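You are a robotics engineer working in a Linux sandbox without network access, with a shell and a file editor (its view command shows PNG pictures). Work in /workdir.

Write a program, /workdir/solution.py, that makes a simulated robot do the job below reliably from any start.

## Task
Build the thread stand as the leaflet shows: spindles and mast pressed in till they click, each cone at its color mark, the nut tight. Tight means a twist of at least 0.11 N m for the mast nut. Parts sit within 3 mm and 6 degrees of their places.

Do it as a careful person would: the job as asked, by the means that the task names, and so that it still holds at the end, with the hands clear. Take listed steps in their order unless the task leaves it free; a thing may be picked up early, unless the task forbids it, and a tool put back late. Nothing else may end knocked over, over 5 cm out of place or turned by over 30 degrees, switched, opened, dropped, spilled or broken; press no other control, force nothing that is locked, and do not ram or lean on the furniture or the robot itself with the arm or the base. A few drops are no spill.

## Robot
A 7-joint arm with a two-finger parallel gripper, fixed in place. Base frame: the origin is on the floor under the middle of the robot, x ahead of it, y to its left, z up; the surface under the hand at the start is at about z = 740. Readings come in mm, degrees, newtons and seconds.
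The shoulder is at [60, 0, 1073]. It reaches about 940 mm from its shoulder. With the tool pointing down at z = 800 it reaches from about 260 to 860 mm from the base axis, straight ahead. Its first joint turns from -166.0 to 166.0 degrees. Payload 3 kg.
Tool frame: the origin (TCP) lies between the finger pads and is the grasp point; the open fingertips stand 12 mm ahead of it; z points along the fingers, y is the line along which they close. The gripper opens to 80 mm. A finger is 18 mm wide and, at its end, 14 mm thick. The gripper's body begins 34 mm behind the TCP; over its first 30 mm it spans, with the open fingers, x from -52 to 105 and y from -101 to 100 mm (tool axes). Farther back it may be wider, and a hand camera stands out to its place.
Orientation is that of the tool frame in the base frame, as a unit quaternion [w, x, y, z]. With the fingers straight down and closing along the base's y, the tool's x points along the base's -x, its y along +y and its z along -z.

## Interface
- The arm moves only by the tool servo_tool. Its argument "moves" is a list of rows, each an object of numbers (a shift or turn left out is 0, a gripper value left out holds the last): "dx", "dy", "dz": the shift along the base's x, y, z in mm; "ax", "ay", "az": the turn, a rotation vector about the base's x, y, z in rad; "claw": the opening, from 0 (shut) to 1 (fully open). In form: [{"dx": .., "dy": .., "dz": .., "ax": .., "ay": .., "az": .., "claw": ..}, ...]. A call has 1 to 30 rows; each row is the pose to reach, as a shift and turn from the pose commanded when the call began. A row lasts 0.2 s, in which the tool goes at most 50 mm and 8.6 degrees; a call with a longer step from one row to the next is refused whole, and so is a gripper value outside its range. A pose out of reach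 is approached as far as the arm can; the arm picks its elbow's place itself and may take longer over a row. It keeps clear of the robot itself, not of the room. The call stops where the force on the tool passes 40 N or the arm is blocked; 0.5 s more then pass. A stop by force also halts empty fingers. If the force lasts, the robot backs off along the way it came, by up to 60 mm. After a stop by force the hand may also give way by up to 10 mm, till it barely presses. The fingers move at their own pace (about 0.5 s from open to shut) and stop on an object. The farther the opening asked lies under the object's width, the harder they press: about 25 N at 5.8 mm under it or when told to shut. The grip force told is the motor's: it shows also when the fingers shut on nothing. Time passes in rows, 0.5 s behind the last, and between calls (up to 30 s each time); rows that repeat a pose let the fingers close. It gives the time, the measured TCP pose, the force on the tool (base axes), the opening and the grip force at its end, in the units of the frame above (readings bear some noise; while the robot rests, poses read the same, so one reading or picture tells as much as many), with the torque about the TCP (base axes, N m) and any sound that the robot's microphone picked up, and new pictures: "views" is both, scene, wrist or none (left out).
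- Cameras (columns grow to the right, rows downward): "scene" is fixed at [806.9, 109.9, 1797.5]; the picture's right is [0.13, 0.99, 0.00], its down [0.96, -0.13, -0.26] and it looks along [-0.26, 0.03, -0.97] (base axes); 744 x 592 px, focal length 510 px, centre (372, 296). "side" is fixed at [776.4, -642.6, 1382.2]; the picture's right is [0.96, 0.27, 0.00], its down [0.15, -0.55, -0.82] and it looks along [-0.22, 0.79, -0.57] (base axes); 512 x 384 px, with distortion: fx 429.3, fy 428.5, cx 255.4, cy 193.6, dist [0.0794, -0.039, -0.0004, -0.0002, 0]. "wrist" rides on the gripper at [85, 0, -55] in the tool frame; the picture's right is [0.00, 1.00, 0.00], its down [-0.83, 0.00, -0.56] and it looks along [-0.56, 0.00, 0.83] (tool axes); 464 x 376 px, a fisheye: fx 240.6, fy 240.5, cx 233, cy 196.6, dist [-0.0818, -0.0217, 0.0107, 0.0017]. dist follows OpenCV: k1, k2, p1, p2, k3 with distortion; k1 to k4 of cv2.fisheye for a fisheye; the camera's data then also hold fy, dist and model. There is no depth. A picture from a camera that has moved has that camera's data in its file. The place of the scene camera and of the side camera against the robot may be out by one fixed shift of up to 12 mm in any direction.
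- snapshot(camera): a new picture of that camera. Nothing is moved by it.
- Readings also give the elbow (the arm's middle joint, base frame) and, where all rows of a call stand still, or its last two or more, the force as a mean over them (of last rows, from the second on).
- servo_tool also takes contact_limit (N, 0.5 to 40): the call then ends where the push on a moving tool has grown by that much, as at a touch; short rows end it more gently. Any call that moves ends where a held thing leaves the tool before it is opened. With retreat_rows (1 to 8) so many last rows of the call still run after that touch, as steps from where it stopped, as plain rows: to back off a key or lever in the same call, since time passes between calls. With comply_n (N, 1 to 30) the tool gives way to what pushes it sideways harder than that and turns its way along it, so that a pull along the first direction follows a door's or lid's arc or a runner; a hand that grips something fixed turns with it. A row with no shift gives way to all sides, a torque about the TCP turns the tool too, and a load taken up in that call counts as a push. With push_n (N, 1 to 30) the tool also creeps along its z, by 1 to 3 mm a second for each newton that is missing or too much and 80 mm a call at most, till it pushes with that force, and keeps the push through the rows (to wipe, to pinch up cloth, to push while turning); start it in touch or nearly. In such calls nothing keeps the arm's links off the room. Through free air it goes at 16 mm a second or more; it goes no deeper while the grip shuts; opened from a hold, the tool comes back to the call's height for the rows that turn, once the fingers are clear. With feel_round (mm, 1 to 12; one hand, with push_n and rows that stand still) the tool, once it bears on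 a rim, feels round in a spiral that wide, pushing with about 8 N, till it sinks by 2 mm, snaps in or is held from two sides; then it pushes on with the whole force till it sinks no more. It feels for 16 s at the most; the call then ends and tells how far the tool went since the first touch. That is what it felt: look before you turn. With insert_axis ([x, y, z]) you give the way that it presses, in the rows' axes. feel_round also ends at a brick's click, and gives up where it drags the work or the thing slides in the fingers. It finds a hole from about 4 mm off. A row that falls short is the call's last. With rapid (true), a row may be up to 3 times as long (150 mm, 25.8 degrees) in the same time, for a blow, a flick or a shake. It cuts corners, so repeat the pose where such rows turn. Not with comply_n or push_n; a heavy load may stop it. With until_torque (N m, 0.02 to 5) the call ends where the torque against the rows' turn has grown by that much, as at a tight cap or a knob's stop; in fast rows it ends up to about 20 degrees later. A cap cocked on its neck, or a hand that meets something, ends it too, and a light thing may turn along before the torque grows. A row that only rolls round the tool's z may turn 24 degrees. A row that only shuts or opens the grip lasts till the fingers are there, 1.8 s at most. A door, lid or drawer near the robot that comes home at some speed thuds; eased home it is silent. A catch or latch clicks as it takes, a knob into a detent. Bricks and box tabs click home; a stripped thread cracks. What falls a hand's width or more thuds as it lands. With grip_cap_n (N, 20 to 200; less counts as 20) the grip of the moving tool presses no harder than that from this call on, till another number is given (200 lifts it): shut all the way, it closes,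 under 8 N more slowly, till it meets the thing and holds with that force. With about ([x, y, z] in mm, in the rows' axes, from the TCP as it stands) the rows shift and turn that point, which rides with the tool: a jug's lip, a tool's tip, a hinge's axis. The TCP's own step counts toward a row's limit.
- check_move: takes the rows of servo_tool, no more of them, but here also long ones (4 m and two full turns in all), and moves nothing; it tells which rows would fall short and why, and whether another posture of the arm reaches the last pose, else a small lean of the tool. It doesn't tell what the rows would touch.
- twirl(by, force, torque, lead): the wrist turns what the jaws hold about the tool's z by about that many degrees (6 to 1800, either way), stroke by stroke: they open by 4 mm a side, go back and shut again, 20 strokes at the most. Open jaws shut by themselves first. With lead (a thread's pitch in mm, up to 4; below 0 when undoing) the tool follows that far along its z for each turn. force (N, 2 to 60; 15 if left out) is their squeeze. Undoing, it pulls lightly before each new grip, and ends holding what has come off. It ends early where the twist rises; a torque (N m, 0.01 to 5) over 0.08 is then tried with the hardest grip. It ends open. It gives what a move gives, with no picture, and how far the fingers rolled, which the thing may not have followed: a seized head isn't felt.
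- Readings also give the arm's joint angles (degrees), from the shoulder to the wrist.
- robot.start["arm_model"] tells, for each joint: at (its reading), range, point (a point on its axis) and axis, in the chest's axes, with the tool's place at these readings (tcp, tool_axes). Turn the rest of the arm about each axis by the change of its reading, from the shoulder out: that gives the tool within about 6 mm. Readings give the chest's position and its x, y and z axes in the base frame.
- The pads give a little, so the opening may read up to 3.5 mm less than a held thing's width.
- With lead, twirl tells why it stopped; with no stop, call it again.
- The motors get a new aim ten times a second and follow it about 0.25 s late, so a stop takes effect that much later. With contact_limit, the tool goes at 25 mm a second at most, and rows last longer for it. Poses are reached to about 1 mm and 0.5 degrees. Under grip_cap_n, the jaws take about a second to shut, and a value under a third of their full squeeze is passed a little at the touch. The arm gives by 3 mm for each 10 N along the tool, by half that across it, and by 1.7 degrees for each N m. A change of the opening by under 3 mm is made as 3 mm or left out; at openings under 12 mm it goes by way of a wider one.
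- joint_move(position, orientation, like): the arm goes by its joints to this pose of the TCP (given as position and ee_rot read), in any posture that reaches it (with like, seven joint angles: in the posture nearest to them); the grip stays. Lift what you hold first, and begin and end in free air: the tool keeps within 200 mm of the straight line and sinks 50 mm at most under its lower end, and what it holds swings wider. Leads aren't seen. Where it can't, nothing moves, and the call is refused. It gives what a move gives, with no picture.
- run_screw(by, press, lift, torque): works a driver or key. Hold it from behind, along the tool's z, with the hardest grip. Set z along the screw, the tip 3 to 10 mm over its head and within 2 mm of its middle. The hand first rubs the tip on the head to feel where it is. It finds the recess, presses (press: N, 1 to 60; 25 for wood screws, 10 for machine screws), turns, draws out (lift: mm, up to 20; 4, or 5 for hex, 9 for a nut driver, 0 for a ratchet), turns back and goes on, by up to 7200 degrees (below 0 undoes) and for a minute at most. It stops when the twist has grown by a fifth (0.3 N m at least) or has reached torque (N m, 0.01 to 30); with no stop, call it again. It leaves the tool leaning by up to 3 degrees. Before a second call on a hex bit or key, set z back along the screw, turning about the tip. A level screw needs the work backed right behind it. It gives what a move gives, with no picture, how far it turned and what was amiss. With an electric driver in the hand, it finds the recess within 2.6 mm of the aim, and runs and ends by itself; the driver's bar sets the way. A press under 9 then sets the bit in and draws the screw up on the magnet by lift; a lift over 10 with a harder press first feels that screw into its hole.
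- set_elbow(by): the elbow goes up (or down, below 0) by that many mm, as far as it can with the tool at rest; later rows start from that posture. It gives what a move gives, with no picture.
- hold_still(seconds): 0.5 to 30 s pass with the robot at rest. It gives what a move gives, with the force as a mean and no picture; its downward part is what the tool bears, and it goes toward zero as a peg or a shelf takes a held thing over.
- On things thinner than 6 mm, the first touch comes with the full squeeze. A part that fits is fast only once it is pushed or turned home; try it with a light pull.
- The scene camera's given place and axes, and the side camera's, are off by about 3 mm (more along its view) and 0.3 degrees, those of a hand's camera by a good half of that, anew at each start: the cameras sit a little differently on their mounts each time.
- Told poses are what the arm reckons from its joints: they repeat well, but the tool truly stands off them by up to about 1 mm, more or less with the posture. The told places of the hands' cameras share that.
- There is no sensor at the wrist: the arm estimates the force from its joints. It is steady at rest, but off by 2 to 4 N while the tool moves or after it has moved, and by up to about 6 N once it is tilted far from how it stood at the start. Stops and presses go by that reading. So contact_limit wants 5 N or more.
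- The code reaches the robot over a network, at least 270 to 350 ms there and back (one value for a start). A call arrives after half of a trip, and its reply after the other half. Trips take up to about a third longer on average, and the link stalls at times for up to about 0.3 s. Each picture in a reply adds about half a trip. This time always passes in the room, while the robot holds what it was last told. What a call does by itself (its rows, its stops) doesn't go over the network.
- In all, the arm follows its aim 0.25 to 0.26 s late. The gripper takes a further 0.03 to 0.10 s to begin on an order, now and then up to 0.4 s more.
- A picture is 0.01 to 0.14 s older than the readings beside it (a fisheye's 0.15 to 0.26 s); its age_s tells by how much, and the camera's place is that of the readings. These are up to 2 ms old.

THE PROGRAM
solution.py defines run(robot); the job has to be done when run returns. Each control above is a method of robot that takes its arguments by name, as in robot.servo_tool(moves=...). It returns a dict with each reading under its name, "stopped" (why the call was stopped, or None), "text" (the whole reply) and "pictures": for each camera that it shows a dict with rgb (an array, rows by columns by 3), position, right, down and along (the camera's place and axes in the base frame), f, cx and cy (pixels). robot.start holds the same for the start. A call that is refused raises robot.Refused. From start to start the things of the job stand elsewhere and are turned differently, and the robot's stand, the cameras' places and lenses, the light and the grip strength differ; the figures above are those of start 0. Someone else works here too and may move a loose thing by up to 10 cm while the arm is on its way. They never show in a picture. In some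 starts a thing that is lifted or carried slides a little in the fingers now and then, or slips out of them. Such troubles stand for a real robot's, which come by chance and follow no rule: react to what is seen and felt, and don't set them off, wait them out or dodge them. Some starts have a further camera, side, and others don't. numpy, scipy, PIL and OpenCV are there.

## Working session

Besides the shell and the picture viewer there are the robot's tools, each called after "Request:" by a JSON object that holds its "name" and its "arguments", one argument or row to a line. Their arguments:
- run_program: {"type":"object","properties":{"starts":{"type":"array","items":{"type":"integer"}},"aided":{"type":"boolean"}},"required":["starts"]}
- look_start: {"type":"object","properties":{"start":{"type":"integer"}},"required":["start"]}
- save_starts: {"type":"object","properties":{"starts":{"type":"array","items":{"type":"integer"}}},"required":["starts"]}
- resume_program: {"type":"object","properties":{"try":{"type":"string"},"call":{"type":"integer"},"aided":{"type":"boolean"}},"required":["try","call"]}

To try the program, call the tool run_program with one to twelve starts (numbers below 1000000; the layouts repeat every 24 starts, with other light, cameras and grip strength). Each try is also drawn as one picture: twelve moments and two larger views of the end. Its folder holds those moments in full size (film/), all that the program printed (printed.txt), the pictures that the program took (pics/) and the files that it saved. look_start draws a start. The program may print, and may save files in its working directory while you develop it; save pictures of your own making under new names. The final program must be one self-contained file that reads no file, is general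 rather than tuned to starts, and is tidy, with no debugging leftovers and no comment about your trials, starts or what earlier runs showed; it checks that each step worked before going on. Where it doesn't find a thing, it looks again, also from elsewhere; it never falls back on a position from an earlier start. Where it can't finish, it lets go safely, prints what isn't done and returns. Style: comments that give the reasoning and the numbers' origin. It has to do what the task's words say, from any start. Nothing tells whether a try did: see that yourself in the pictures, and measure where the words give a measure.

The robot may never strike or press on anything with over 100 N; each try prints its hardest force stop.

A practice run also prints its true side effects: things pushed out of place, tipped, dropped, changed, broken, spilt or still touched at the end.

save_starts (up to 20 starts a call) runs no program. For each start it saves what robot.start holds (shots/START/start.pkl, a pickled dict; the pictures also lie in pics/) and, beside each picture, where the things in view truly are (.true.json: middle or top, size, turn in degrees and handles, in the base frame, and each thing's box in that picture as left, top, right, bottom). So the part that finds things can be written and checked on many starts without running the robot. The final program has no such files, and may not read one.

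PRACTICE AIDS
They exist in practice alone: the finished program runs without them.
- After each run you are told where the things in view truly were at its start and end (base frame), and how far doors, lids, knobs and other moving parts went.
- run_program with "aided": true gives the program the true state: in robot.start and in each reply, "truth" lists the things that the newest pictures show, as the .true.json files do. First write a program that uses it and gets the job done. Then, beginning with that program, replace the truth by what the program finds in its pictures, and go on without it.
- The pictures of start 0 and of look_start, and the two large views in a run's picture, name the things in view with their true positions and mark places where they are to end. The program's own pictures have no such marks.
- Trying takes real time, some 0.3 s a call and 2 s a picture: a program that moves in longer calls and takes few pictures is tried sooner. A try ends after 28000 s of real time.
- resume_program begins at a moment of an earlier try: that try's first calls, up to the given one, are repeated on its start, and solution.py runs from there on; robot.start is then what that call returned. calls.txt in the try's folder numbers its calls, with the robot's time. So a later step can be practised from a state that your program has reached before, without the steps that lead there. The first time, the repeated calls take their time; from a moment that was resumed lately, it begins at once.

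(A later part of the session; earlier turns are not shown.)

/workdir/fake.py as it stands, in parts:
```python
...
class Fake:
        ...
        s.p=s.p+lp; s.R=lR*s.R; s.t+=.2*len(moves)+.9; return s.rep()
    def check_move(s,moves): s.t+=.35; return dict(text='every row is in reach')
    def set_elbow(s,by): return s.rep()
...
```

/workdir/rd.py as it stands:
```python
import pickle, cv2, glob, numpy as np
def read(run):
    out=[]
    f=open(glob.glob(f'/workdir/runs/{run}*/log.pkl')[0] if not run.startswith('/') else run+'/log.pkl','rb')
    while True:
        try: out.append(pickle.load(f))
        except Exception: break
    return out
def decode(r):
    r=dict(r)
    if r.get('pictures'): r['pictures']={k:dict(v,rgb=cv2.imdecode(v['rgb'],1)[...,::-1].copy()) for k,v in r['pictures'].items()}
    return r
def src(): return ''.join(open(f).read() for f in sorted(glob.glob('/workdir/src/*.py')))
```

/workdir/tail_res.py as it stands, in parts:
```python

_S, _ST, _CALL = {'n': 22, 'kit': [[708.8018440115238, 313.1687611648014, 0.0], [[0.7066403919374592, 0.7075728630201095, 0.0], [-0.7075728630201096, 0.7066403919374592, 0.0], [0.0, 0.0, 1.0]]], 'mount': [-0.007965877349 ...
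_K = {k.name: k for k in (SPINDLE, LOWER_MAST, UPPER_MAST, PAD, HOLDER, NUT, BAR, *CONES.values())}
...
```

View /workdir/v/a.png

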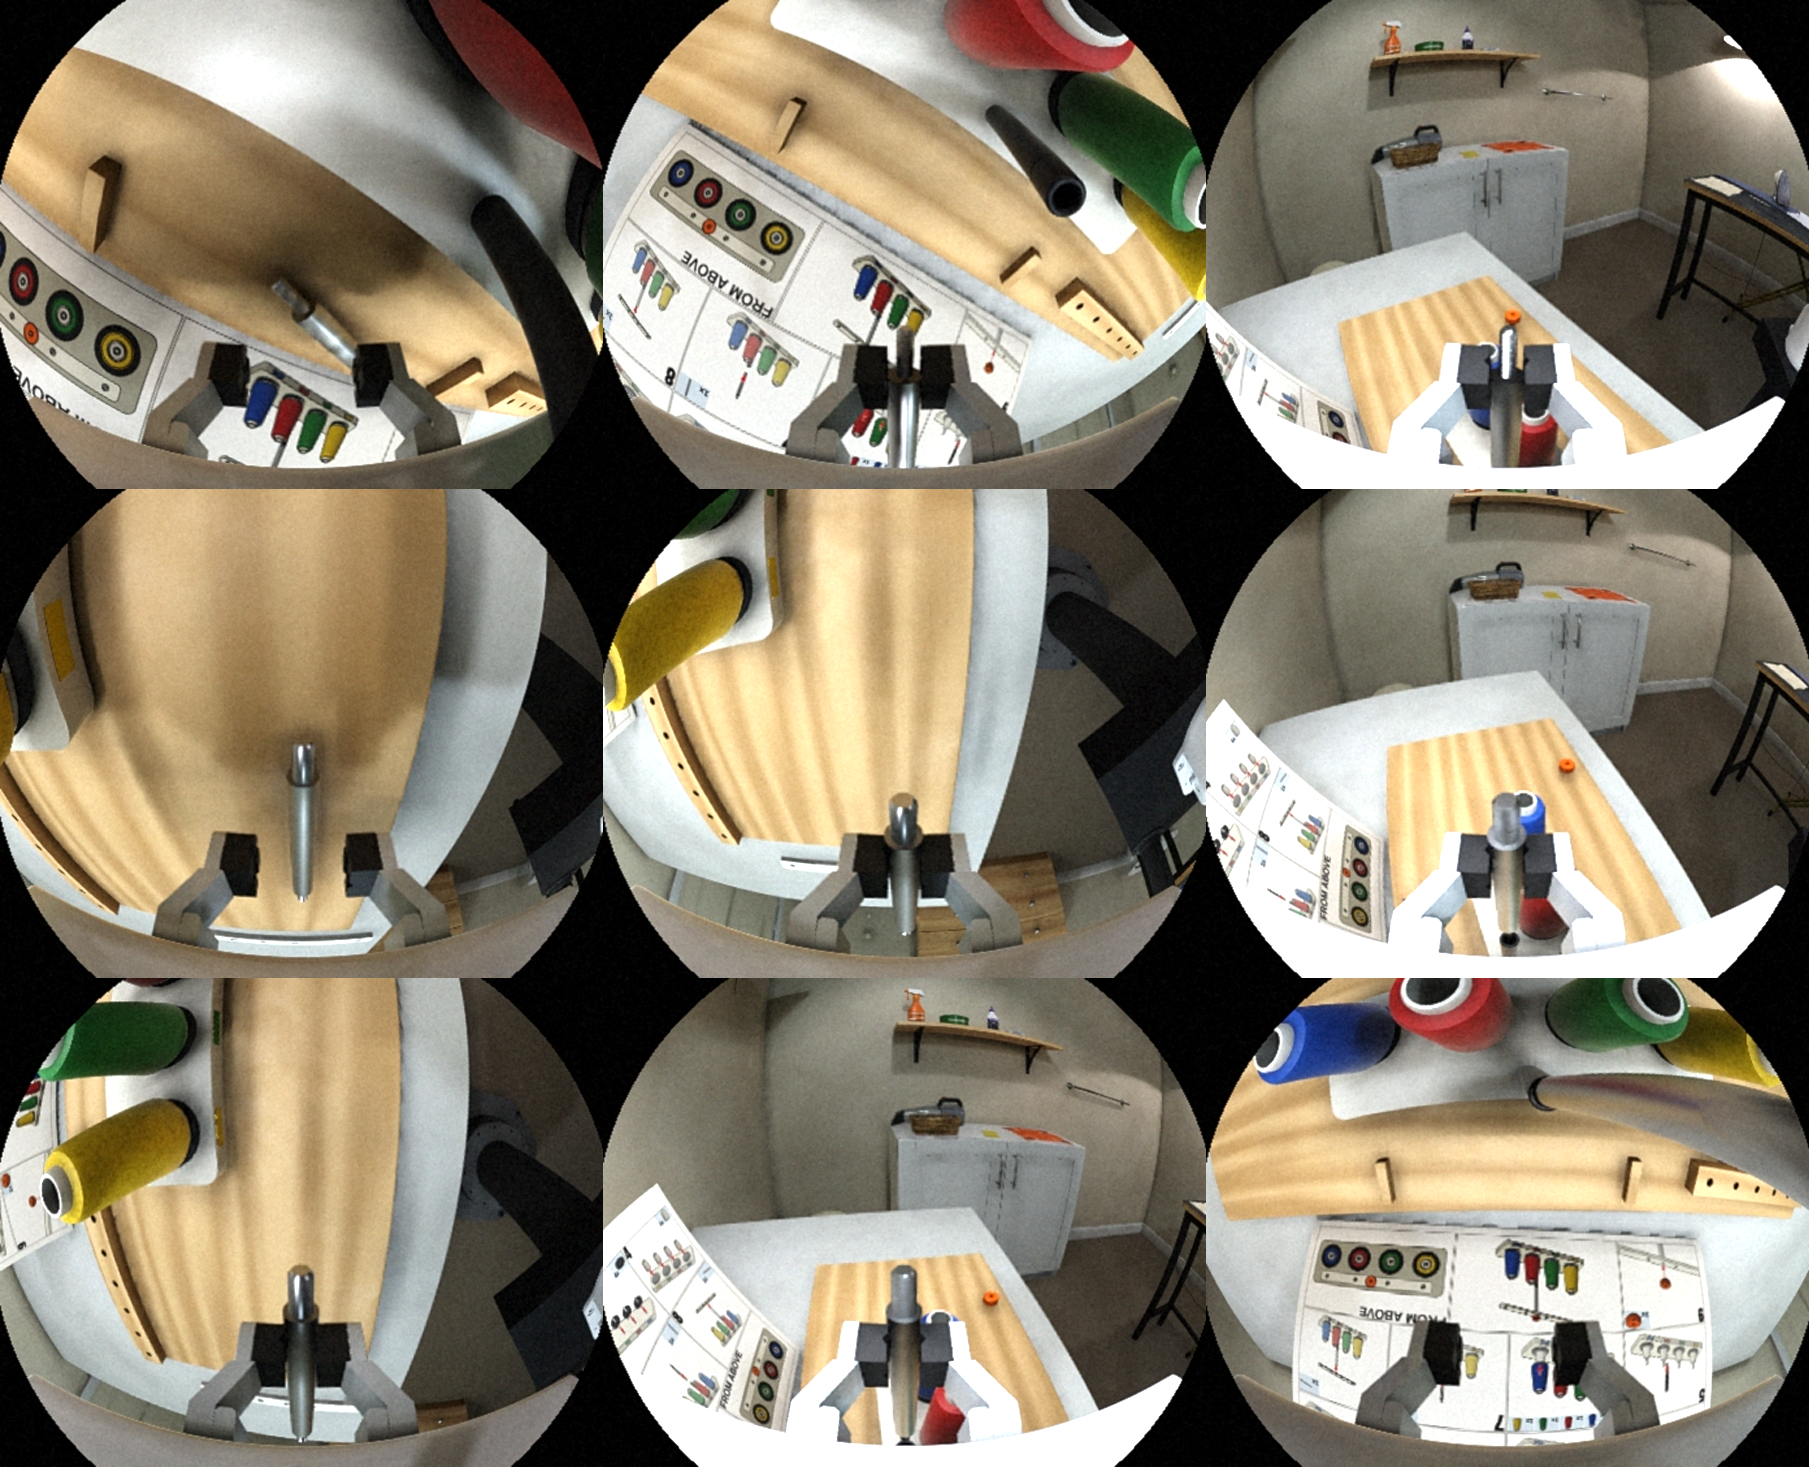

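```bash
cd /workdir; for r in runs/025_*; do grep -A4 "brought upper mast" $r/log.txt | cut -c1-170 | grep -v BUILT | grep -v '^$'; done | head -60; grep -h "contact_limit': 34" runs/02[035]_*/log.txt | cut -c1-170 | head -20
```

```text
[519 t893] brought upper mast ('head 150 lean 0', 'goal z', np.float64(959.4), 'short', 0, 'off', array([-0.1, -0. ]))
[520 t896]     servo_tool {'contact_limit': 7} z 961.3 F [-0.1  0.   0.9] op 12.0 ['stopped in row 8: touch']
[521 t898]     servo_tool {'contact_limit': 28} z 960.0 F [-3.2 -2.7 26.7] op 12.0 ['heard: snap']
[514 t878] brought upper mast ('head 150 lean 1', 'goal z', np.float64(959.9), 'short', 0, 'off', array([0.1, 0.4]))
[515 t880]     servo_tool {'contact_limit': 7} z 961.9 F [-0.6  1.5  1.4] op 12.1 ['stopped in row 8: touch']
[516 t882]     servo_tool {'contact_limit': 28} z 960.7 F [-4.3  0.1 23.2] op 12.1 ['heard: snap']
[487 t773] brought upper mast ('head 150 lean 0', 'goal z', np.float64(960.0), 'short', 0, 'off', array([0. , 0.1]))
[488 t776]     servo_tool {'contact_limit': 7} z 960.9 F [-0.9 -1.   0.5] op 12.0 ['stopped in row 8: touch']
[489 t777]     servo_tool {'contact_limit': 28} z 959.7 F [-3.  -2.6 22.2] op 12.0 ['heard: snap']
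[531 t892] brought upper mast ('head 150 lean 0', 'goal z', np.float64(960.7), 'short', 0, 'off', array([0.6, 0.9]))
[532 t895]     servo_tool {'contact_limit': 7} z 962.1 F [-0.3 -0.5  1.5] op 12.0 ['stopped in row 8: touch']
[533 t897]     servo_tool {'contact_limit': 28} z 961.0 F [-3.1 -2.8 25.9] op 12.0 ['heard: snap']
[505 t843] brought upper mast ('head 150 lean 0', 'goal z', np.float64(959.9), 'short', 0, 'off', array([0. , 0.7]))
[506 t846]     servo_tool {'contact_limit': 7} z 961.9 F [-0.5  0.3  1.1] op 12.0 ['stopped in row 8: touch']
[507 t848]     servo_tool {'contact_limit': 28} z 960.9 F [ 0.9 -3.2 26.4] op 12.0 ['heard: snap']
[529 t848] brought upper mast ('head 150 lean 0', 'goal z', np.float64(960.1), 'short', 0, 'off', array([ 0.1, -0.1]))
[530 t850]     servo_tool {'contact_limit': 7} z 962.0 F [ 1.4 -1.3  1.5] op 11.9 ['stopped in row 8: touch']
[531 t852]     servo_tool {'contact_limit': 28} z 960.6 F [-1.9 -4.2 23.4] op 11.9 ['heard: snap']
[509 t842] brought upper mast ('head 150 lean 0', 'goal z', np.float64(960.8), 'short', 0, 'off', array([-0.1,  0.6]))
[510 t844]     servo_tool {'contact_limit': 7} z 961.8 F [ 0.8 -0.5  1.7] op 12.1 ['stopped in row 8: touch']
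[511 t846]     servo_tool {'contact_limit': 28} z 960.4 F [-1.4 -3.7 25.3] op 12.1 ['heard: snap']
[531 t819] brought upper mast ('head 150 lean 0', 'goal z', np.float64(960.1), 'short', 0, 'off', array([-0.1, -0.1]))
[532 t822]     servo_tool {'contact_limit': 7} z 961.6 F [ 0.2 -0.2  1.4] op 12.0 ['stopped in row 8: touch']
[533 t824]     servo_tool {'contact_limit': 28} z 960.5 F [-2.4 -1.5 21.5] op 12.0 ['heard: snap']
[576 t910] brought upper mast ('head 150 lean 0', 'goal z', np.float64(960.4), 'short', 0, 'off', array([-0.6,  0. ]))
[577 t912]     servo_tool {'contact_limit': 7} z 962.5 F [3.1 1.8 0.7] op 12.0 ['stopped in row 8: touch']
[578 t915]     servo_tool {'contact_limit': 28} z 961.0 F [1.9 0.1 2.1] op 12.0 ['heard: snap', 'stopped in row 6: touch']
[543 t888] brought upper mast ('head 150 lean 0', 'goal z', np.float64(960.3), 'short', 0, 'off', array([0.3, 0.6]))
[544 t890]     servo_tool {'contact_limit': 7} z 961.3 F [ 0.8 -2.8  4.8] op 12.0 []
[545 t892]     servo_tool {'contact_limit': 28} z 960.0 F [ 1.6 -4.2 24. ] op 12.0 ['heard: snap']
[485 t791] brought upper mast ('head 150 lean 0', 'goal z', np.float64(960.0), 'short', 0, 'off', array([ 0.4, -0.4]))
[486 t793]     servo_tool {'contact_limit': 7} z 961.8 F [-0.8 -1.  -0.9] op 12.0 ['stopped in row 8: touch']
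[487 t796]     servo_tool {'contact_limit': 28} z 961.4 F [-0.9 -2.6 19.8] op 12.0 []
[488 t798]     servo_tool {'contact_limit': 34} z 960.3 F [-1.7 -5.9  0.6] op 12.0 ['heard: snap', 'stopped in row 6: the force on the tool passed its limit at 42 N (the 
[512 t799] brought upper mast ('head 150 lean 1', 'goal z', np.float64(960.4), 'short', 0, 'off', array([-0.2,  0. ]))
[513 t802]     servo_tool {'contact_limit': 7} z 962.9 F [ 1.4 -1.3 -2.2] op 12.0 ['stopped in row 8: touch']
[514 t804]     servo_tool {'contact_limit': 28} z 961.7 F [-0.5 -4.7 23.5] op 12.0 ['heard: snap']
[664 t1085]     servo_tool {'contact_limit': 34} z 850.0 F [-2.7  2.3 26. ] op 13.6 []
[396 t651]     servo_tool {'contact_limit': 34} z 859.8 F [ -3.3 -11.6  34.9] op 14.0 ['heard: snap']
[488 t798]     servo_tool {'contact_limit': 34} z 960.3 F [-1.7 -5.9  0.6] op 12.0 ['heard: snap', 'stopped in row 6: the force on the tool passed its limit at 42 N (the 
```

```bash
cd /workdir; cat src/g_eyes.py
```

```text
# ---------------------------------------------------------------------------- finding things

class Lost(Failed):
    """A part is not where it was thought to be."""

    def __init__(self, why, part):
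        super().__init__(why)
        self.part = part


def around(part, reach):
    """The area of the table within reach of a part."""
    low, high = (np.repeat(Eyes.WHOLE_TABLE[i::2], 2) for i in (0, 1))
    return np.clip(np.repeat(part.middle[:2], 2) + reach * np.array([-1, 1, -1, 1]), low, high)


class Eyes:
    """Finds the kit and its parts, and keeps the picture of the table up to date."""

    # Points that the hand camera looks at to cover the board and the table round it.
    SURVEY = ((330, -40), (330, -220), (110, -260), (-110, -260), (-330, -230), (-330, -10))
    GROUND = (-540, 540, -365, 130)
    # A part that fell may also be behind the base, or have rolled far.
    GAP = ((-110, -20), (110, -20))
    RIM = ((-480, -200), (-400, 170), (400, 170), (480, -200))
    WHOLE_TABLE = (-555, 555, -365, 330)

    def __init__(self, space):
        self.space, self.arm = space, space.arm
        self.earlier = []       # pictures from before anything was moved
        self.mirages = []       # what looked like a part, but wasn't one to the fingers
        self.doubted = []       # parts that seemed to be where the hand can't get at them

    def find_kit(self, scene):
        """Sets the kit's frame: roughly from the scene camera, then from the base's holes."""
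        arm = self.arm
        for aside in (50, -100, None):
            kit, quality = kit_in_scene(View(scene))
            if quality > 0.4:
                arm.set_frame(kit)
                if self.calibrate_on_base():
                    return
            if aside is not None:
                # The arm may have hidden the board: swing it away, high up, and look again.
                side = bearing(arm.aim.origin - arm.shoulder) + aside
                arm.go(arm.aim.at_height(1120), Arm.FAST)
                goal = Pose(arm.shoulder + 420 * compass(side), hand_down(side)).at_height(1120)
                arm.move(arc(arm.aim, goal, arm.shoulder, Arm.FAST))
                scene = arm.look("scene").picture
        raise Failed("the stand's base is not to be seen")

    def calibrate_on_base(self):
        """Looks at the base's five holes from several sides. False if they aren't there."""
        arm, sightings = self.arm, []
        middle = BASE_HOLES.mean(axis=0)
        for distance, heading, slant in ((270, 90, 15), (190, 160, 20), (170, 90, 35),
                                         (170, 90, 5), (190, 20, 20), (200, -60, 15)):
            view = self.space.view_of(middle, distance, heading, slant)
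            found = dark_holes(view, (-190, 190, -190, -30), BASE, 8.5)
            pairs = match_holes(found, BASE_HOLES, 5.0)
            if len(pairs) >= (4 if sightings else 5):
                sightings.append((view.picture, [i for i, _ in pairs],
                                  view.project(np.array([point for _, point in pairs]))))
                kit, arm.mount, error = calibrate(sightings, arm.kit)
                arm.set_frame(kit)
            elif not sightings and distance < 200:
                return False
        return len(sightings) >= 3 and error < 1.0

    def read_marks(self):
        """The colours of the marks on the base's front, in the order of the spindle holes."""
        top = np.array([[x, y, BASE] for x in range(-130, 131, 20) for y in (-145, -105)], float)
        patch = np.array([[x, 0, z] for x in (-6, -3, 0, 3, 6) for z in (-12.5, -11, -9.5)])
        for heading, slant in ((90, 45), (70, 55), (110, 35)):
            view = self.space.view_of(np.array([0, BASE_AREA[2], 760.0]), 200, heading, slant)
            # The base's top is white, which gives the camera's colour cast.
            view.white = self.arm.white = np.median(view.colours(view.project(top)), axis=0)
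            share = {(colour, i): view.has_colour(colour, patch + [x, BASE_AREA[2], BASE]).mean()
                     for colour in CONES for i, x in enumerate(SPINDLE_HOLES[:, 0])}
            order = max(permutations(CONES),
                        key=lambda way: sum(share[colour, i] for i, colour in enumerate(way)))
            if sum(share[colour, i] > 0.4 for i, colour in enumerate(order)) >= 3:
                return order
        raise Failed("the colour marks can't be read")

    def find_rods(self):
        """Looks along the rack for the spindles and masts. Gives the views."""
        views = [self.space.view_of(np.array([x, -10, 820.0]), 170, heading, 30)
                 for x, heading in ((-345, 90), (-225, 70))]
        for mouth in RACK_HOLES:
            rod, score = max((rod_in_hole(views, kind, mouth, self.space.fixed)
                              for kind in (SPINDLE, LOWER_MAST, UPPER_MAST)), key=lambda t: t[1])
            if score > ROD_SEEN:
                self.space.loose.append(rod)
        return views

    def take_stock(self):
        """Finds the loose parts. The pictures are kept, to tell later what is new in a place."""
        views = self.find_rods()
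        behind_base = self.space.view_of(np.array([0, 0, 769.0]), 170, 90, 15)
        self.space.loose += self.new_parts([behind_base], (-200, 200, -100, 40), BAR)
        views += self.survey(self.SURVEY, 90)
        for kind, count in {**dict.fromkeys(CONES.values(), 1), PAD: 4, NUT: 1, HOLDER: 4}.items():
            self.space.loose += self.new_parts(views, self.GROUND, kind, count)
        self.earlier += [behind_base, *views]

    def survey(self, places, heading):
        views = []
        for x, y in places:
            with suppress(NoView):      # a far corner may be out of reach
                views.append(self.space.view_of(np.array([x, y, 760.0]), 260, heading, 12))
        return views

    def new_parts(self, views, area, kind, count=1, mistaken=()):
        """Up to so many parts of a kind that the views show and that aren't known yet."""
        known = self.space.floors[2:] + self.space.covers()
        if kind is BAR:
            return find_bar(views, area, known)
        known += [*self.mirages, *mistaken]
        if not kind.rod:
            return find_round_parts(views, kind, area, known, count)
        # A rod that slips over a hole drops back into it.
        sockets = [part.point(part.kind.height) for part in self.space.built
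                   if part.kind is LOWER_MAST]
        tried = [rod_in_hole(views, kind, mouth, known)
                 for mouth in (*RACK_HOLES, *BASE_HOLES, *sockets)
                 if clearance(mouth[None] + 10 * UP, known, 3) > 2]
        rod, score = max(tried, key=lambda pair: pair[1])
        if score > ROD_SEEN:
            return [rod]
        return find_fallen_rod(views, kind, area, known, self.earlier)

    def review(self, views, area):
        """Finds the loose parts again that a falling one has knocked aside."""
        space = self.space
        for part in [p for p in space.loose if inside(area, p.middle) and not p.kind.rod]:
            near, covers = nearest_views(views, part.middle), space.covers(part)
            if near and slide(near, part, 4, covers)[1] < ROD_SEEN:
                found = ([] if part.kind is BAR else
                         find_round_parts(views, part.kind, around(part, 90), covers, 1))
                # Unless it is plainly seen somewhere else, it may only be hidden.
                for seen in found:
                    if likeness(nearest_views(views, seen.middle), seen, covers)[0] > SURE:
                        self.renew(part, seen)

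    def sweeps(self, lost):
        """Yields pictures and their area: round a lost part's last place, then the whole table."""
        if lost is not None:
            views, place = [], np.r_[lost.middle[:2], 765]
            for heading, slant in ((90, 5), (45, 28), (135, 28)):
                with suppress(NoView):
                    views.append(self.space.view_of(place, 220, heading, slant))
            yield views, around(lost, 190)
        yield self.survey(self.SURVEY + self.GAP, 90), self.WHOLE_TABLE
        yield self.survey(self.SURVEY + self.GAP + self.RIM, 30), self.WHOLE_TABLE

    def search(self, kind, lost=None):
        """Looks for one more part of a kind to add to the loose ones. False if there is none."""
        for views, area in self.sweeps(lost):
            self.follow_board(views)
            mistaken = []
            while views and len(mistaken) < 4:
                found = self.new_parts(views, area, kind, 1, mistaken)
                if not found:
                    break
                if self.is_real(found[0]):
                    self.review(views, area)
                    return True
                mistaken += found
        return False

    def follow_board(self, views):
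        """Moves the kit's frame along with the board if that has been dragged."""
        space = self.space
        motion = dragged(views, Board(Board.PLACE), space.covers())
        if motion is not None:
            self.arm.set_frame(self.arm.kit @ motion)
            off_board = [part for part in space.loose if not inside(BOARD_AREA, part.middle)]
            hands = [block for view in views for block in view.hand]
            for thing in [space.leaflet, *off_board, *views, *hands]:
                thing.pose = motion.inverse() @ thing.pose
            space.move_stand(Base(Base.PLACE).pose @ space.base.pose.inverse())

    def follow_base(self, view, part):
        """Moves the seats along with the base, which feeling for a hole can drag.

        The part is the one in work, which hides some of it.
        """
        motion = dragged([view], self.space.base, [*self.space.covers(), part])
        if motion is not None:
            self.space.move_stand(motion)

    def is_real(self, part):
        """Takes a close look at what seems to be a part, and keeps it if it is one."""
        self.space.loose.append(part)
        try:
            part, views = self.look_at(part, 90)
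            if is_double(part, views, self.space.covers(part)):
                self.forget(part)
        except (Lost, NoView):
            self.space.loose = [other for other in self.space.loose if other is not part]
            return False
        if part.kind.rod and part.tilt > 35:
            self.renew(part, right_way_round(views, part, self.space.covers(part)))
        return True

    def forget(self, part, why="it isn't where it was last seen"):
        self.space.loose.remove(part)
        raise Lost(why, part)

    def doubt(self, part):
        """Has a part that the hand can't get at looked for anew; the second time, elsewhere."""
        if any(length(part.middle - other.middle) < 15 for other in self.doubted):
            self.mirages.append(part)
        self.doubted.append(part)
        self.forget(part, "the hand can't get at it")

    def renew(self, part, seen):
        self.space.loose[self.space.loose.index(part)] = seen
        return seen

    def look_at(self, part, heading):
        """Looks down on a part from close by. Gives the part as it is now, and the views."""
        kind, lying = part.kind, part.tilt > 35
        if kind.rod and lying:      # from both sides, which gives its height and shows its ends
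            ways = [(120, bearing(part.axis) + side, 22) for side in (90, -90)]
        else:       # what is tall shows only its top from straight above
            slant = 5 if lying or kind.height < 60 else 20 if kind.rod else 30
            ways = [(170 if kind is BAR else 130, heading, slant)]
        target = part.middle if lying else part.point(kind.grip)
        views = [self.space.view_of(target, *way) for way in ways]
        seen, score = follow_up(views, part, self.space.covers(part))
        if kind.rod and lying:      # its outline is faint, but it has to stand out from the floor
            there = score > 0.8 * ROD_SEEN and colour_share(views, seen) > 0.55
        else:
            there = score > (ROD_SEEN if kind.rod else SEEN)
        if not there:
            self.forget(part)
        return self.renew(part, seen), views

    def look_again(self, part, views):
        """Checks from where the hand is that the part is still there, and fits it to all views."""
        view, covers = self.arm.look(), self.space.covers(part)
        # The first picture has told its direction better than its distance.
        sight = unit(part.middle - views[0].pose.origin)
        seen = slide([*views, view], part, 9, covers, (sight,))[0]
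        if slide([view], seen, 5, covers)[1] < ROD_SEEN * (0.7 if part.kind.rod else 1):
            self.forget(part)
        return self.renew(part, settle([*views, view], seen, covers)[0])

    def check_load(self):
        """Measures how the held part sits in the fingers. Gives the view, and the part in it."""
        view = self.arm.look()
        seen = hold_in(view, self.space.load.moved(view.tool), self.space.covers())
        self.space.load = seen.moved(view.tool.inverse())
        return view, seen

    def at_seat(self, seat, from_here=True):
        """The part as it is seen on its rod, whether down or stuck, or None.

        If a look from where the hand is doesn't show it down, two from the front follow.
        """
        covers, seen, space = self.space.covers(seat.part), None, copy(self.space)
        space.built = [*space.built, seat.part]
        for way in [None] * from_here + [(170, 90, 45), (170, 45, 35)]:
            view = self.arm.look() if way is None else space.view_of(seat.part.middle, *way)
            self.follow_base(view, seat.part)
            if seat.kind is BAR and way is not None:        # it may have turned about the stud
                bars = (Bar(seat.part.middle, heading) for heading in np.arange(-90, 90, 1.5))
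                turned = max(bars, key=lambda bar: likeness([view], bar, covers)[0])
                turned, score = settle([view], turned, covers)
                if score > SEEN:
                    return turned
            down, score = slide([view], seat.part, 4, covers, ways=(UP,))
            stuck, stuck_score = slide([view], seat.part.shifted(seat.entry / 2 * UP),
                                       seat.entry / 2 + 2, covers, ways=(UP,))
            if stuck_score > max(SEEN, score + 0.1):
                seen = stuck
            elif score > ROD_SEEN and colour_share([view], down) > 0.3:
                return down
        return seen
```

```bash
cd /workdir; cat src/f_space.py; cat > /tmp/p.py <<'E'
from rd import *
L=read('036_start157')
n=0
for name,k,r in L:
    if name in('state','tag','start'): continue
    n+=1
    if 325<=n<=345: print(n,name,r.get('position'),r.get('force'),r.get('stopped'), r.get('text','')[:150].replace('\n',' ') if name=='check_move' else '')
E
python3 - < /tmp/p.py
```

```text
# ---------------------------------------------------------------------------- room to move

CAMERA = np.array([85.0, 0.0, -55.0])       # the hand camera's place in the tool's frame


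@lru_cache(maxsize=None)
def hand_skin(opening):
    """Points on the fingers and on the rest of the hand, closer together than a rod is thick."""
    fingers, body, camera = hand_blocks(opening)
    rest = np.vstack([block.skin(7.5) for block in body + camera])
    return np.vstack([block.skin(5) for block in fingers]), rest[rest[:, 2] > -119]


class NoView(Failed):
    """The hand camera can't be brought to see a place."""


class Relief:
    """For each place on the table, the height of the tallest thing within a margin of it."""

    STEP, CORNER, SIZE = 4.0, np.array([-800, -700]), np.array([400, 300])

    def __init__(self, things, margin):
        heights = floor_under(self.CORNER + self.STEP * np.moveaxis(np.indices(self.SIZE), 0, 2))
        points = np.vstack([thing.skin(self.STEP) for thing in things])
        np.maximum.at(heights, self.cells(points), points[:, 2])
        self.heights = cv2.dilate(heights.astype(np.float32), disc(margin / self.STEP))

    def cells(self, points):
        index = np.rint((points[:, :2] - self.CORNER) / self.STEP).astype(int)
        return tuple(np.clip(index, 0, self.SIZE - 1).T)

    def rise_for(self, points):
        """How far the points have to rise to be over everything."""
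        return float((self.heights[self.cells(points)] - points[:, 2]).max())


class Space:
    """What stands where, and the moves that keep the hand and its load clear of it."""

    REACHED_HEIGHT = 980.0      # up to here the hand can rise from every pose that is chosen

    def __init__(self, arm):
        self.arm = arm
        self.floors, self.leaflet, on_board = fixtures()
        self.fixed = [self.leaflet, *on_board]
        self.base = Base(Base.PLACE)
        self.stand = []         # the parts as they are to sit on the base
        self.loose, self.built = [], []     # parts that lie about, and those in their seats
        self.load = None        # what the hand holds, in the tool's frame

    def covers(self, but=None):
        """What may hide a part or be in its way."""
        return self.fixed + [part for part in self.loose + self.built if part is not but]

    def move_stand(self, motion):
        for thing in [self.base, self.floors[2], *self.stand]:
            thing.pose = motion @ thing.pose

    def room(self, pose, opening, taken=None, floors=True):
        """The hand's clearance from what stands about; below 0 where it can't go.

        Only the fingers may come close to the floors (table, board, base) and to the thing
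        that is to be taken.
        """
        fingers, rest = (pose.out(points) for points in hand_skin(round(opening)))
        wrist = pose.origin - np.outer(np.arange(125, 260, 25), pose.axes[:, 2])
        # The hand comes from above, so nothing of it can get under the mounted bar.
        others = self.covers(taken) + [Block((-130, 130, -12, 12, -230, 0), part.pose)
                                       for part in self.built if part.kind is BAR]
        near = self.floors + [taken] * (taken is not None)
        if floors and (clearance(fingers, near, 1) < 0.6 or clearance(rest, near, 3) < 2.5):
            return -1.0
        room = clearance(fingers, others, 30) - 1.5
        if room > 0:
            room = clearance(rest, others, room + 3) - 3
        return min(room, clearance(wrist, others + self.floors, 90) - 52)

    def ranked(self, options, opening, taken=None, rise=0):
        """Yields the options (cost, pose, ...) that the arm can take, best first.

        The pose has to be in reach from above, too. Less than 20 mm of room adds to the cost.
        """
        options, waiting = sorted(options, key=lambda option: option[0]), []
        for first in range(0, len(options), 40):
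            some = options[first:first + 40]
            poses = [option[1].at_height(max(z, option[1].origin[2] + up))
                     for option in some
                     for z, up in ((0, 0), (870, rise), (self.REACHED_HEIGHT, rise))]
            reached, wrists, elbows = self.arm.reaches(poses)
            for i, option in enumerate(some):
                while waiting and waiting[0][0] <= option[0]:
                    yield heapq.heappop(waiting)[2]
                if not reached[3 * i:3 * i + 3].all():
                    continue
                forearm = np.linspace(wrists[3 * i], elbows[3 * i], 8)
                room = min(self.room(option[1], opening, taken),
                           clearance(forearm, self.floors + self.covers(), 100) - 70)
                if room > 0:
                    crowding = 6 * max(0.0, 1 - room / 20) ** 2
                    heapq.heappush(waiting, (option[0] + crowding, first + i, option))
        while waiting:
            yield heapq.heappop(waiting)[2]

    def best(self, options, opening, taken=None, rise=0):
        """The best option that the robot confirms it can get to from here, or None."""
        for may_unwind in (True, False):
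            option = None
            for option in islice(self.ranked(options, opening, taken, rise), 10):
                path = self.route(option[1].shifted(rise * UP), opening)
                if path and self.arm.could_follow(path + [option[1]]):
                    return option
            if not (option and may_unwind and self.arm.wound_up and self.unwind()):
                break
        return None

    def resting_pose(self, away=400, twist=0):
        """A pose high over the table in the arm's present direction, the fingers down."""
        shoulder = self.arm.shoulder
        side = bearing(self.arm.aim.origin - shoulder)
        return Pose(shoulder + away * compass(side), hand_down(side + twist)).at_height(1120)

    def unwind(self):
        """Rises as far as it can and frees the wrist by a move of the joints. True if it could."""
        arm = self.arm
        rises = (line(arm.aim, arm.aim.at_height(z), Arm.CAREFUL)
                 for z in np.arange(1100, arm.aim.origin[2], -50))
        arm.follow(next(filter(arm.could_follow, rises), []))

        def room_to(goal):
            return min(self.room(pose, arm.opening) for pose in arm.joint_path(goal)[1:])

        goals = [self.resting_pose(*way) for way in product((400, 500, 330), (0, 60, 120, -60))]
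        goals = [goal for goal in goals if room_to(goal) > 0]
        for goal in sorted(goals, key=room_to, reverse=True):
            with suppress(arm.robot.Refused):
                arm.go_by_joints(goal)
                return True
        return False

    def turning_cost(self, pose):
        """A small cost for turning the hand far, or near to the end of its last joint."""
        twist, now = (posture(p, self.arm.shoulder)[0] for p in (pose, self.arm.aim))
        return abs(twist - now) / 200 + (abs(twist - 45) / 130) ** 4

    def ascent(self, pose, z):
        """Corners of the way from a pose up to a height; the stretched arm is drawn in on top."""
        top = pose.at_height(max(z, pose.origin[2]))
        if top.origin[2] <= max(self.REACHED_HEIGHT, pose.origin[2]):
            return [pose, top]
        inward = unit((self.arm.shoulder - top.origin) * [1, 1, 0])
        tops = [top.shifted(inward * step) for step in (0, 30, 60, 100, 150)]
        drawn_in = self.arm.reaches(tops)[0].argmax()
        bend = pose.at_height(max(self.REACHED_HEIGHT, pose.origin[2]))
        return [pose, bend, tops[drawn_in]] if drawn_in else [pose, top]

    def route(self, goal, opening):
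        """Rows that lead to the goal, or None."""
        return (self.load and self.low_route(goal, opening)) or self.high_route(goal, opening)

    def low_route(self, goal, opening):
        """Rows that carry the load low over open ground, where a slip does the least harm."""
        start, shoulder = self.arm.aim, self.arm.shoulder
        relief, load = Relief(self.covers(), 14), self.load.skin(8)
        wrist = Block((-45, 45, -45, 45, -260, -120)).skin(15)
        points = np.vstack([*hand_skin(round(opening)), wrist, load])
        a, b = start.origin, goal.origin
        first, last = posture(start, shoulder), posture(goal, shoulder)
        ways = [np.array([a, b])] + [
            np.array([a, [a[0] + share * (b[0] - a[0]), lane, 0], [b[0], lane, 0], b])
            for lane, share in product((-127, -170, -205, -240), (0, 0.35, 0.7))]
        routes = []
        for corners in ways:
            marks = np.r_[0, np.linalg.norm(np.diff(corners[:, :2], axis=0), axis=1).cumsum()]
            shares = np.linspace(0, 1, int(max(marks[-1] / 9, length(last - first) / 4)) + 2)
            x, y = (np.interp(shares * marks[-1], marks, corners[:, k]) for k in (0, 1))
            poses = [pose_in(first + share * (last - first), np.array([*place, 0]), shoulder)
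                     for share, *place in zip(shares, x, y)]
            # 18 mm leave room for the load to slide in the fingers.
            z = np.array([relief.rise_for(pose.out(points)) + 18 for pose in poses])
            z[0], z[-1] = max(z[0], a[2]), max(z[-1], b[2])
            # It skips short dips, and climbs by two in one at most so that it cuts no corners.
            z = grey_closing(z, 11, mode="nearest")
            z = (z - 2 * max(marks[-1], 40) * abs(shares[:, None] - shares)).max(axis=1)
            poses = [start, *map(Pose.at_height, poses, z), goal]
            routes.append((fall_risk(poses, load), poses))
        for _, poses in sorted(routes, key=lambda route: route[0])[:5]:
            rows = [*line(start, poses[1], 28), *chain(poses[1:-1], 28), *line(poses[-2], goal, 20)]
            if self.arm.reaches(rows)[0].all():
                return rows
        return None

    def high_route(self, goal, opening):
        """Rows that go up, swing across at the least safe height and come down at the goal."""
        start, shoulder = self.arm.aim, self.arm.shoulder
        load = self.load.skin(8) if self.load is not None else None
        speed = Arm.FAST if load is None else 0.8 * Arm.FAST
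        z = min(max(start.origin[2], goal.origin[2]), self.REACHED_HEIGHT)
        if length((goal.origin - start.origin)[:2]) > 130:
            # Loose things may have been moved since they were seen; the tallest is a cone.
            points = np.vstack([*hand_skin(round(opening)), *[load] * (load is not None)])
            hanging = max(-(points @ pose.axes[2]).min() for pose in (start, goal))
            z = max(z, BOARD + CONES["red"].height + 20 + hanging)
        for z in np.arange(z, 1200, 20):
            up, down = self.ascent(start, z), self.ascent(goal, z)[::-1]
            across = up[1:] + arc(up[-1], down[0], shoulder, 22) + down[:-1]
            if all(self.room(pose, opening, floors=False) > 12
                   and (load is None or clearance(pose.out(load), self.covers(), 16) > 15)
                   for pose in across):
                legs = [*[line(a, b, speed) for a, b in zip(up, up[1:])],
                        arc(up[-1], down[0], shoulder, speed),
                        *[line(a, b, 0.7 * speed) for a, b in zip(down, down[1:])]]
                return [pose for leg in legs for pose in leg]
        return None

    def travel(self, goal, opening=None):
        path = self.route(goal, self.arm.opening if opening is None else opening)
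        if path is None:
            raise Failed("no clear way for the hand")
        self.arm.move(path, opening)

    def view_of(self, target, distance, heading, slant=10.0):
        """Takes a picture of the target from as near to this way as the arm can.

        The slant is that of the line of sight, from straight down toward the heading.
        """
        options = []
        for turned, tilt, more, farther in product(
                (0, 20, -20, 45, -45, 90, -90, 135, -135, 180), (0, 20, -20, 40), (0, 15, 30),
                (0, 50, 110)):
            # The camera sees from just behind the tool's z to 55 degrees ahead of it.
            if -4 <= slant + more - tilt <= 46:
                axes, angle = hand_down(heading + turned, tilt), np.radians(slant + more)
                eye = target + (distance + farther) * (
                    np.cos(angle) * UP - np.sin(angle) * compass(heading + turned))
                options.append((abs(turned) / 30 + abs(tilt) / 12 + more / 15 + farther / 40,
                                Pose(eye - axes @ CAMERA, axes)))
        option = self.best(options, self.arm.opening)
        if option is None:
            raise NoView("there is no place to look from")
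        self.travel(option[1])
        return self.arm.look()


def fall_risk(poses, load):
    """A measure of how badly a load could fall on its way through the poses.

    The height of the fall counts, most over the stand. So do the table's edge and the narrow
    gap between the base and the leaflet, where the hand could hardly get at it.
    """
    lowest = np.array([points[points[:, 2].argmin()] for points in (p.out(load) for p in poses)])
    fall = (lowest[:, 2] - floor_under(lowest)) * np.where(inside(BASE_AREA, lowest, 15), 3, 1)
    harm = (40 + fall + 120 * inside((-220, 220, -100, 200), lowest)
            + 120 * ~inside(TABLE_AREA, lowest, -80))
    return harm[1:] @ np.linalg.norm(np.diff([pose.origin for pose in poses], axis=0), axis=1)
325 servo_tool [686.6, 306.2, 909.1] [-0.2, -1.6, 0.5] None 
326 servo_tool [697.4, 302.2, 928.7] [-0.2, -1.4, 1.6] None 
327 snapshot None None None 
328 check_move None None None every row is in reach
329 servo_tool [638.8, 254.8, 914.5] [14.6, -1.9, 15.0] None 
330 servo_tool [636.9, 255.1, 913.2] [22.9, -3.6, 30.3] None 
331 servo_tool [628.6, 255.9, 933.2] [7.0, -1.2, -3.0] None 
332 check_move None None None every row is in reach
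333 servo_tool [687.9, 303.8, 909.5] [1.8, -2.1, 0.8] None 
334 servo_tool [698.2, 302.1, 929.4] [-0.7, -1.5, 0.1] None 
335 snapshot None None None 
336 check_move None None None every row is in reach
337 servo_tool [638.0, 255.2, 913.4] [12.8, -0.8, 13.8] None 
338 servo_tool [636.5, 254.4, 909.6] [20.2, -3.3, 21.2] None 
339 servo_tool [629.0, 256.0, 934.7] [7.2, -1.6, -1.7] None 
340 servo_tool [417.5, 163.1, 1105.5] [0.9, -2.0, 0.5] None 
341 servo_tool [425.4, 161.5, 1119.6] [0.2, -1.9, 0.2] None 
```

```bash
cd /workdir; sed -n '/^def rod_in_hole/,/^def find_bar/p;/^def settle/,/^def [a-r]/p;/^def follow_up/,/^def [g-z]/p' src/d_fit.py | head -190; sed -n '/^class Arm/,$p' src/e_arm.py | sed -n '1,200p' | grep -n "def note" -A22; grep -n "def feel" -A32 src/e_arm.py | head -60
```

```text
def settle(views, part, covers=()):
    """Fits a part that is nearly placed, held to stand where it seems to. Gives its likeness."""
    if part.kind.rod and part.tilt < 10:        # on the bottom of a hole, with a little play
        part = fit(views, part, (1.5, 1.5, 0.3, 0.7, 0.7, 1), covers, pivot=part.point(0))
        return part, likeness(views, part, covers)[0]
    if part.kind.rod:
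        part = settle_rod(views, part, covers)
        return part, likeness(views, part, covers)[0]
    if part.kind is BAR:        # too narrow to show its roll
        part = fit(views, part, (4, 4, 3, 0.1, 2, 5), covers, part.pose.axes)
        return part, likeness(views, part, covers)[0]
    free = fit(views, part, (4, 4, 3, 8, 8, 8), covers)
    free_score, foot = likeness(views, free, covers)[0], free.point(0)
    floor = floor_under(foot + np.array([EX, -EX, EY, -EY]) * 0.35 * part.kind.radii[0])
    gap = abs(foot[2] - floor[0])       # one picture from above may be out by 7 mm in this
    if free.tilt < 9 and np.ptp(floor) == 0 and gap < 8:
        standing = copy(free)
        standing.pose = Pose([*free.middle[:2], floor[0] + part.kind.height / 2],
                             turn(swing(free.axis, UP)) @ free.pose.axes)
        standing = fit(views, standing, (3, 3, 0.6, 0.01, 0.01, 3), covers)
        score = likeness(views, standing, covers)[0]
        if (free.tilt < 4 and gap < 4) or score > free_score - 0.03:
            return standing, score
    return free, free_score


def stands_out(view, rod):
    """How much of a rod's length differs in the picture from what is on both its sides.

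    Steel mirrors what is round it, so it has no colour of its own.
    """
    across = unit(np.cross(rod.axis, view.pose.origin - rod.middle))
    radius = rod.kind.width / 2
    offsets = np.r_[-radius - 3, radius + 3, radius * np.array([-0.5, 0, 0.5])]
    points = np.linspace(rod.point(5), rod.point(rod.kind.height - 5), 30)
    pixels = view.project(points + offsets[:, None, None] * across)
    tone = np.log(view.colours(pixels) + DARK) @ TONE
    ridge = np.maximum(((tone[2:] - tone[0]) * (tone[2:] - tone[1])).sum(axis=2).max(axis=0), 0)
    return float(np.mean(ridge / (ridge + 0.08 ** 2)))


def colour_share(views, part):
def follow_up(views, part, covers):
    """The part as the views show it at about its last place, and its likeness."""
    best = settle(views, slide(views, part, 4, covers)[0], covers)
    if best[1] < SURE and not part.kind.rod and part.kind is not BAR:
        best = max(best, recognise(views, part.kind, part.middle, 10, covers), key=lambda t: t[1])
    return best


def hold_in(view, held, covers):
def rod_in_hole(views, kind, mouth, covers):
    """A rod of this kind as it would stand in a hole, and how well the views agree."""
    # In the rack a spindle's foot rests on the board. The other holes have a catch, on which
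    # a rod may rest higher.
    in_rack = inside(RACK_AREA, mouth)
    rod = Part.standing(kind, mouth - UP * (HOLE_DEPTH + 2 * (in_rack and kind is SPINDLE)))
    views = nearest_views(views, rod.point(0.7 * kind.height))
    rod = slide(views, rod, 2.5, covers)[0]
    if not in_rack:
        rod = slide(views, rod.shifted(5 * UP), 6, covers, ways=(UP,))[0]
    return settle(views, rod, covers)


def streaks(view, kind, area):
    """Yields rods lying flat where the view has a streak of their size, the clearest first.

    A rod differs from the floor on both its sides, and unlike the edges of the furniture it ends.
    """
    step, radius = 2.0, kind.width / 2
    plan = Plan(view, area, BOARD + radius + 5, step)
    tone = cv2.GaussianBlur(np.log(plan.rgb + DARK) @ TONE, (0, 0), radius / 3 / step)
    free = plan.valid & ~inside(LEAFLET_AREA, plan.points, -8)
    free &= view.project(plan.points)[..., 1] < 0.66 * len(view.rgb)        # above the fingers
    grid = np.dstack(np.meshgrid(*map(np.arange, free.shape[::-1]))).astype(np.float32)
    half = kind.height / 2 / step
    x, y = np.meshgrid(*[np.arange(-int(half) - 14, int(half) + 15)] * 2)
    headings, scores = np.arange(0, 180, 6), []
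    for heading in headings:
        along, across = compass(heading)[:2], compass(heading + 90)[:2]
        left, right = (tone - sample(tone, grid + side * across * (radius + 3) / step)
                       for side in (-1, 1))
        ridge = np.maximum((left * right).sum(axis=2), 0)
        ridge = ridge / (ridge + 0.12 ** 2) * free
        t, on_line = x * along[0] + y * along[1], abs(x * across[0] + y * across[1]) < 1
        body, *ends = (cv2.filter2D(ridge, -1, np.float32(mask / mask.sum())) for mask in (
            on_line & (abs(t) < 0.9 * half), on_line & (abs(t - half - 9) < 5),
            on_line & (abs(t + half + 9) < 5)))
        scores.append(body - 0.6 * np.maximum(*ends))
    scores = np.array(scores)
    while scores.max() > 0.2:
        i, row, column = np.unravel_index(scores.argmax(), scores.shape)
        rod = Part(kind, plan.point(column, row), compass(headings[i]))
        scores[:, rod.distance(plan.points) < 4] = 0
        yield rod


def raised(rod, eye, heights):
    """The rod with its ends moved along their lines of sight to other heights."""
    ends = [end + (eye - end) * (z - end[2]) / (eye - end)[2]
            for end, z in zip((rod.point(0), rod.point(rod.kind.height)), heights)]
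    return Part(rod.kind, (ends[0] + ends[1]) / 2, ends[1] - ends[0])


def find_fallen_rod(views, kind, area, covers, earlier):
    """A rod that lies or leans somewhere, as a list of one or none.

    What the earlier views show at the same place belongs to the furniture.
    """
    def merit(rod):
        before = likeness(nearest_views(earlier, rod.middle), rod, covers)[0]
        sunk = max(0.0, -clearance(rod.skin(10), covers, 0) - 3)
        near = nearest_views(views, rod.middle)
        if not near or clearance(rod.middle[None], covers, 1) < 0:
            return 0.0
        return (likeness(near, rod, covers)[0] - 0.4 * (1 - colour_share(near, rod))
                - max(0.0, before - 0.15) - sunk / 10)

    tried = []
    for view in views:
        for rod in islice(streaks(view, kind, area), 8):
            eye = view.pose.origin
            flat = raised(rod, eye, [floor_under(rod.middle) + kind.width / 2] * 2)
            before = likeness(nearest_views(earlier, flat.middle), flat, covers)[0]
            tried.append((slide([view], flat, 2.5, covers)[1] - before, flat, eye))
    best = ([], 0.7 * ROD_SEEN)       # a close look will tell
    for _, flat, eye in sorted(tried, key=lambda t: -t[0])[:5]:
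        near = nearest_views(views, flat.middle) or views
        levels = flat.middle[2] + np.array([-22, -9, 0, 8, 15, 22, 32, 45])
        levels = levels[levels > TABLE]
        rods = [raised(flat, eye, heights) for heights in product(levels, repeat=2)]
        rods.sort(key=lambda rod: 0.002 * abs(rod.tilt - 90) - likeness(near, rod, covers)[0])
        for rod in [flat] + rods[:2]:
            rod = right_way_round(near, rod, covers)
            if merit(rod) > best[1]:
                best = ([rod], merit(rod))
    return best[0]


def flipped(part):
    return Part(part.kind, part.middle, -part.axis)


def settle_rod(views, rod, covers):
def settle_rod(views, rod, covers):
    """Fits a fallen rod: across its length, then along it, where only its ends tell."""
    """Fits a fallen rod: across its length, then along it, where only its ends tell."""
    rod = fit(views, rod, (3, 3, 3, 4, 4, 4), covers)
    rod = fit(views, rod, (3, 3, 3, 4, 4, 4), covers)
    rod = slide(views, rod, 20, covers, ways=(rod.axis,))[0]
    rod = slide(views, rod, 20, covers, ways=(rod.axis,))[0]
    rod = fit(views, rod, (3, 3, 3, 4, 4, 4), covers)
    rod = fit(views, rod, (3, 3, 3, 4, 4, 4), covers)
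    # The pictures give the height of bright steel to about 6 mm only, so the floor has a say.
    # The pictures give the height of bright steel to about 6 mm only, so the floor has a say.
    points = np.linspace(rod.point(0), rod.point(rod.kind.height), 9)
    points = np.linspace(rod.point(0), rod.point(rod.kind.height), 9)
    levels = floor_under(points) + rod.kind.width / 2
    levels = floor_under(points) + rod.kind.width / 2
    gaps, eye = (points[:, 2] - levels)[[0, -1]], views[0].pose.origin
    gaps, eye = (points[:, 2] - levels)[[0, -1]], views[0].pose.origin
    could_lean = clearance(rod.skin(10), covers, 5) < 4
    could_lean = clearance(rod.skin(10), covers, 5) < 4
    if np.ptp(levels) == 0 and gaps.max() < (5 if could_lean else 14):      # it lies flat
    if np.ptp(levels) == 0 and gaps.max() < (5 if could_lean else 14):      # it lies flat
        return fit(views, raised(rod, eye, levels[[0, -1]]), (3, 3, 0.1, 0.1, 0.1, 4), covers)
        return fit(views, raised(rod, eye, levels[[0, -1]]), (3, 3, 0.1, 0.1, 0.1, 4), covers)
    if -9 < gaps.min() < 0:
    if -9 < gaps.min() < 0:
        return raised(rod, eye, np.maximum(points[:, 2], levels)[[0, -1]])
        return raised(rod, eye, np.maximum(points[:, 2], levels)[[0, -1]])
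    return rod
    return rod




def right_way_round(views, rod, covers):
def right_way_round(views, rod, covers):
    """A fallen rod, or the same with its ends swapped, whichever fits the views better."""
    return max((settle_rod(views, way, covers) for way in (rod, flipped(rod))),
               key=lambda way: likeness(views, way, covers)[0])
21:    def note(self, reply):
22-        self.reply = reply
23-        told = Rotation.from_quat(np.roll(reply["ee_rot"], -1)).as_matrix()
24-        self.pose = self.kit.inverse() @ Pose(reply["position"], told)
25-        self.opening, self.squeeze = reply["opening"], reply["finger_force"]
26-        self.angles = np.array(reply["joint angles"], float)
27-        return reply
28-
29-    def reaches(self, poses):
30-        """Whether each pose is reached, and where the wrist and the elbow then are."""
31-        reached, angles = self.joints.solve([self.kit @ p for p in poses])
32-        points = self.kit.into(self.joints.forward(angles)[0])
33-        return reached, points[:, 4], points[:, 3]
34-
35-    @property
36-    def wound_up(self):
37-        """Whether the wrist has come near or through its straight position (joint 6 at 0).
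38-
39-        There joints 5 and 7 swing far round, and rows may not get them back.
40-        """
41-        return abs(self.angles[4]) > 70 or self.angles[5] < 15
42-
43-    def joint_path(self, goal):
193:    def feel(self, goal, limit, speed=SLOW):
194-        """Goes straight toward the goal till the push grows by limit (N). True at a touch."""
195-        start = self.aim
196-        way = unit(goal.origin - start.origin)
197-        # A stop comes 0.25 s late, so the last 6 mm, where a touch is likeliest, go slowly.
198-        near = between(goal, start, min(1.0, 6 / (length(goal.origin - start.origin) + 1e-9)))
199-        stopped = self.follow(line(start, near, speed) + line(near, goal, min(speed, 2.0)),
200-                              contact_limit=limit)
201-        if stopped and "left the tool" in stopped:
202-            raise Slipped("it slipped out of the fingers")
203-        if stopped:     # the command stays on the row's line
204-            self.aim = start.shifted(way * (way @ (self.pose.origin - start.origin)))
205-        return bool(stopped)
206-
207-    def lower(self, goal, limit, enough, speed=SLOW):
208-        """Feels its way down till it is within enough of the goal. False if something bears it up.
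209-
210-        A mere brush stops the arm, too, so it goes on for as long as it gains.
211-        """
212-        gained = np.inf
213-        while self.above(goal) > enough and gained > 1.5:
214-            before = self.above(goal)
215-            self.feel(goal, limit, speed)
216-            gained = before - self.above(goal)
217-        return self.above(goal) <= enough
218-
219:    def feel_round(self, push):
220-        """Seeks the hole in a spiral, as far round as the robot can find it, and pushes down."""
221-        self.follow([self.aim] * 3, push_n=push, feel_round=4, insert_axis=[0, 0, -1])
222-        self.aim = self.pose
223-
224-    def grip(self, opening):
225-        return self.follow([self.aim] * 2, opening)
226-
227-    @property
228-    def clicked(self):
229-        """Whether a catch was heard to take during the last call."""
230-        return any(sound in row for row in self.reply["text"].splitlines()
231-                   if row.startswith("heard") for sound in ("snap", "click"))
232-
233-
234-def paced(pose_at, speed, pieces=12):
235-    """Rows along a path (a pose for each share from 0 to 1), with a gentle start and end."""
236-    shares = np.linspace(0, 1, pieces + 1)
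237-    poses = [pose_at(s) for s in shares]
238-    turn_rate = min(8.0, 1.0 + speed / 5)       # degrees a row; 8.6 are allowed
239-    effort = np.cumsum([0] + [max(length(b.origin - a.origin) / speed, 1e-6,
240-                                  length(turn_between(a.axes, b.axes)) / turn_rate)
241-                              for a, b in zip(poses, poses[1:])])
242-    steps = np.ones(int(np.ceil(effort[-1])))
243-    if len(steps) > 1 and speed > Arm.CAREFUL / 2:
244-        steps = np.r_[0.5, steps[1:], 0.5]
245-    efforts = steps.cumsum() / steps.sum() * effort[-1]
246-    return [pose_at(share) for share in np.interp(efforts, effort, shares)]
247-
248-
249-def between(start, goal, share):
250-    return Pose(start.origin + share * (goal.origin - start.origin),
251-                turn(share * turn_between(start.axes, goal.axes)) @ start.axes)
```

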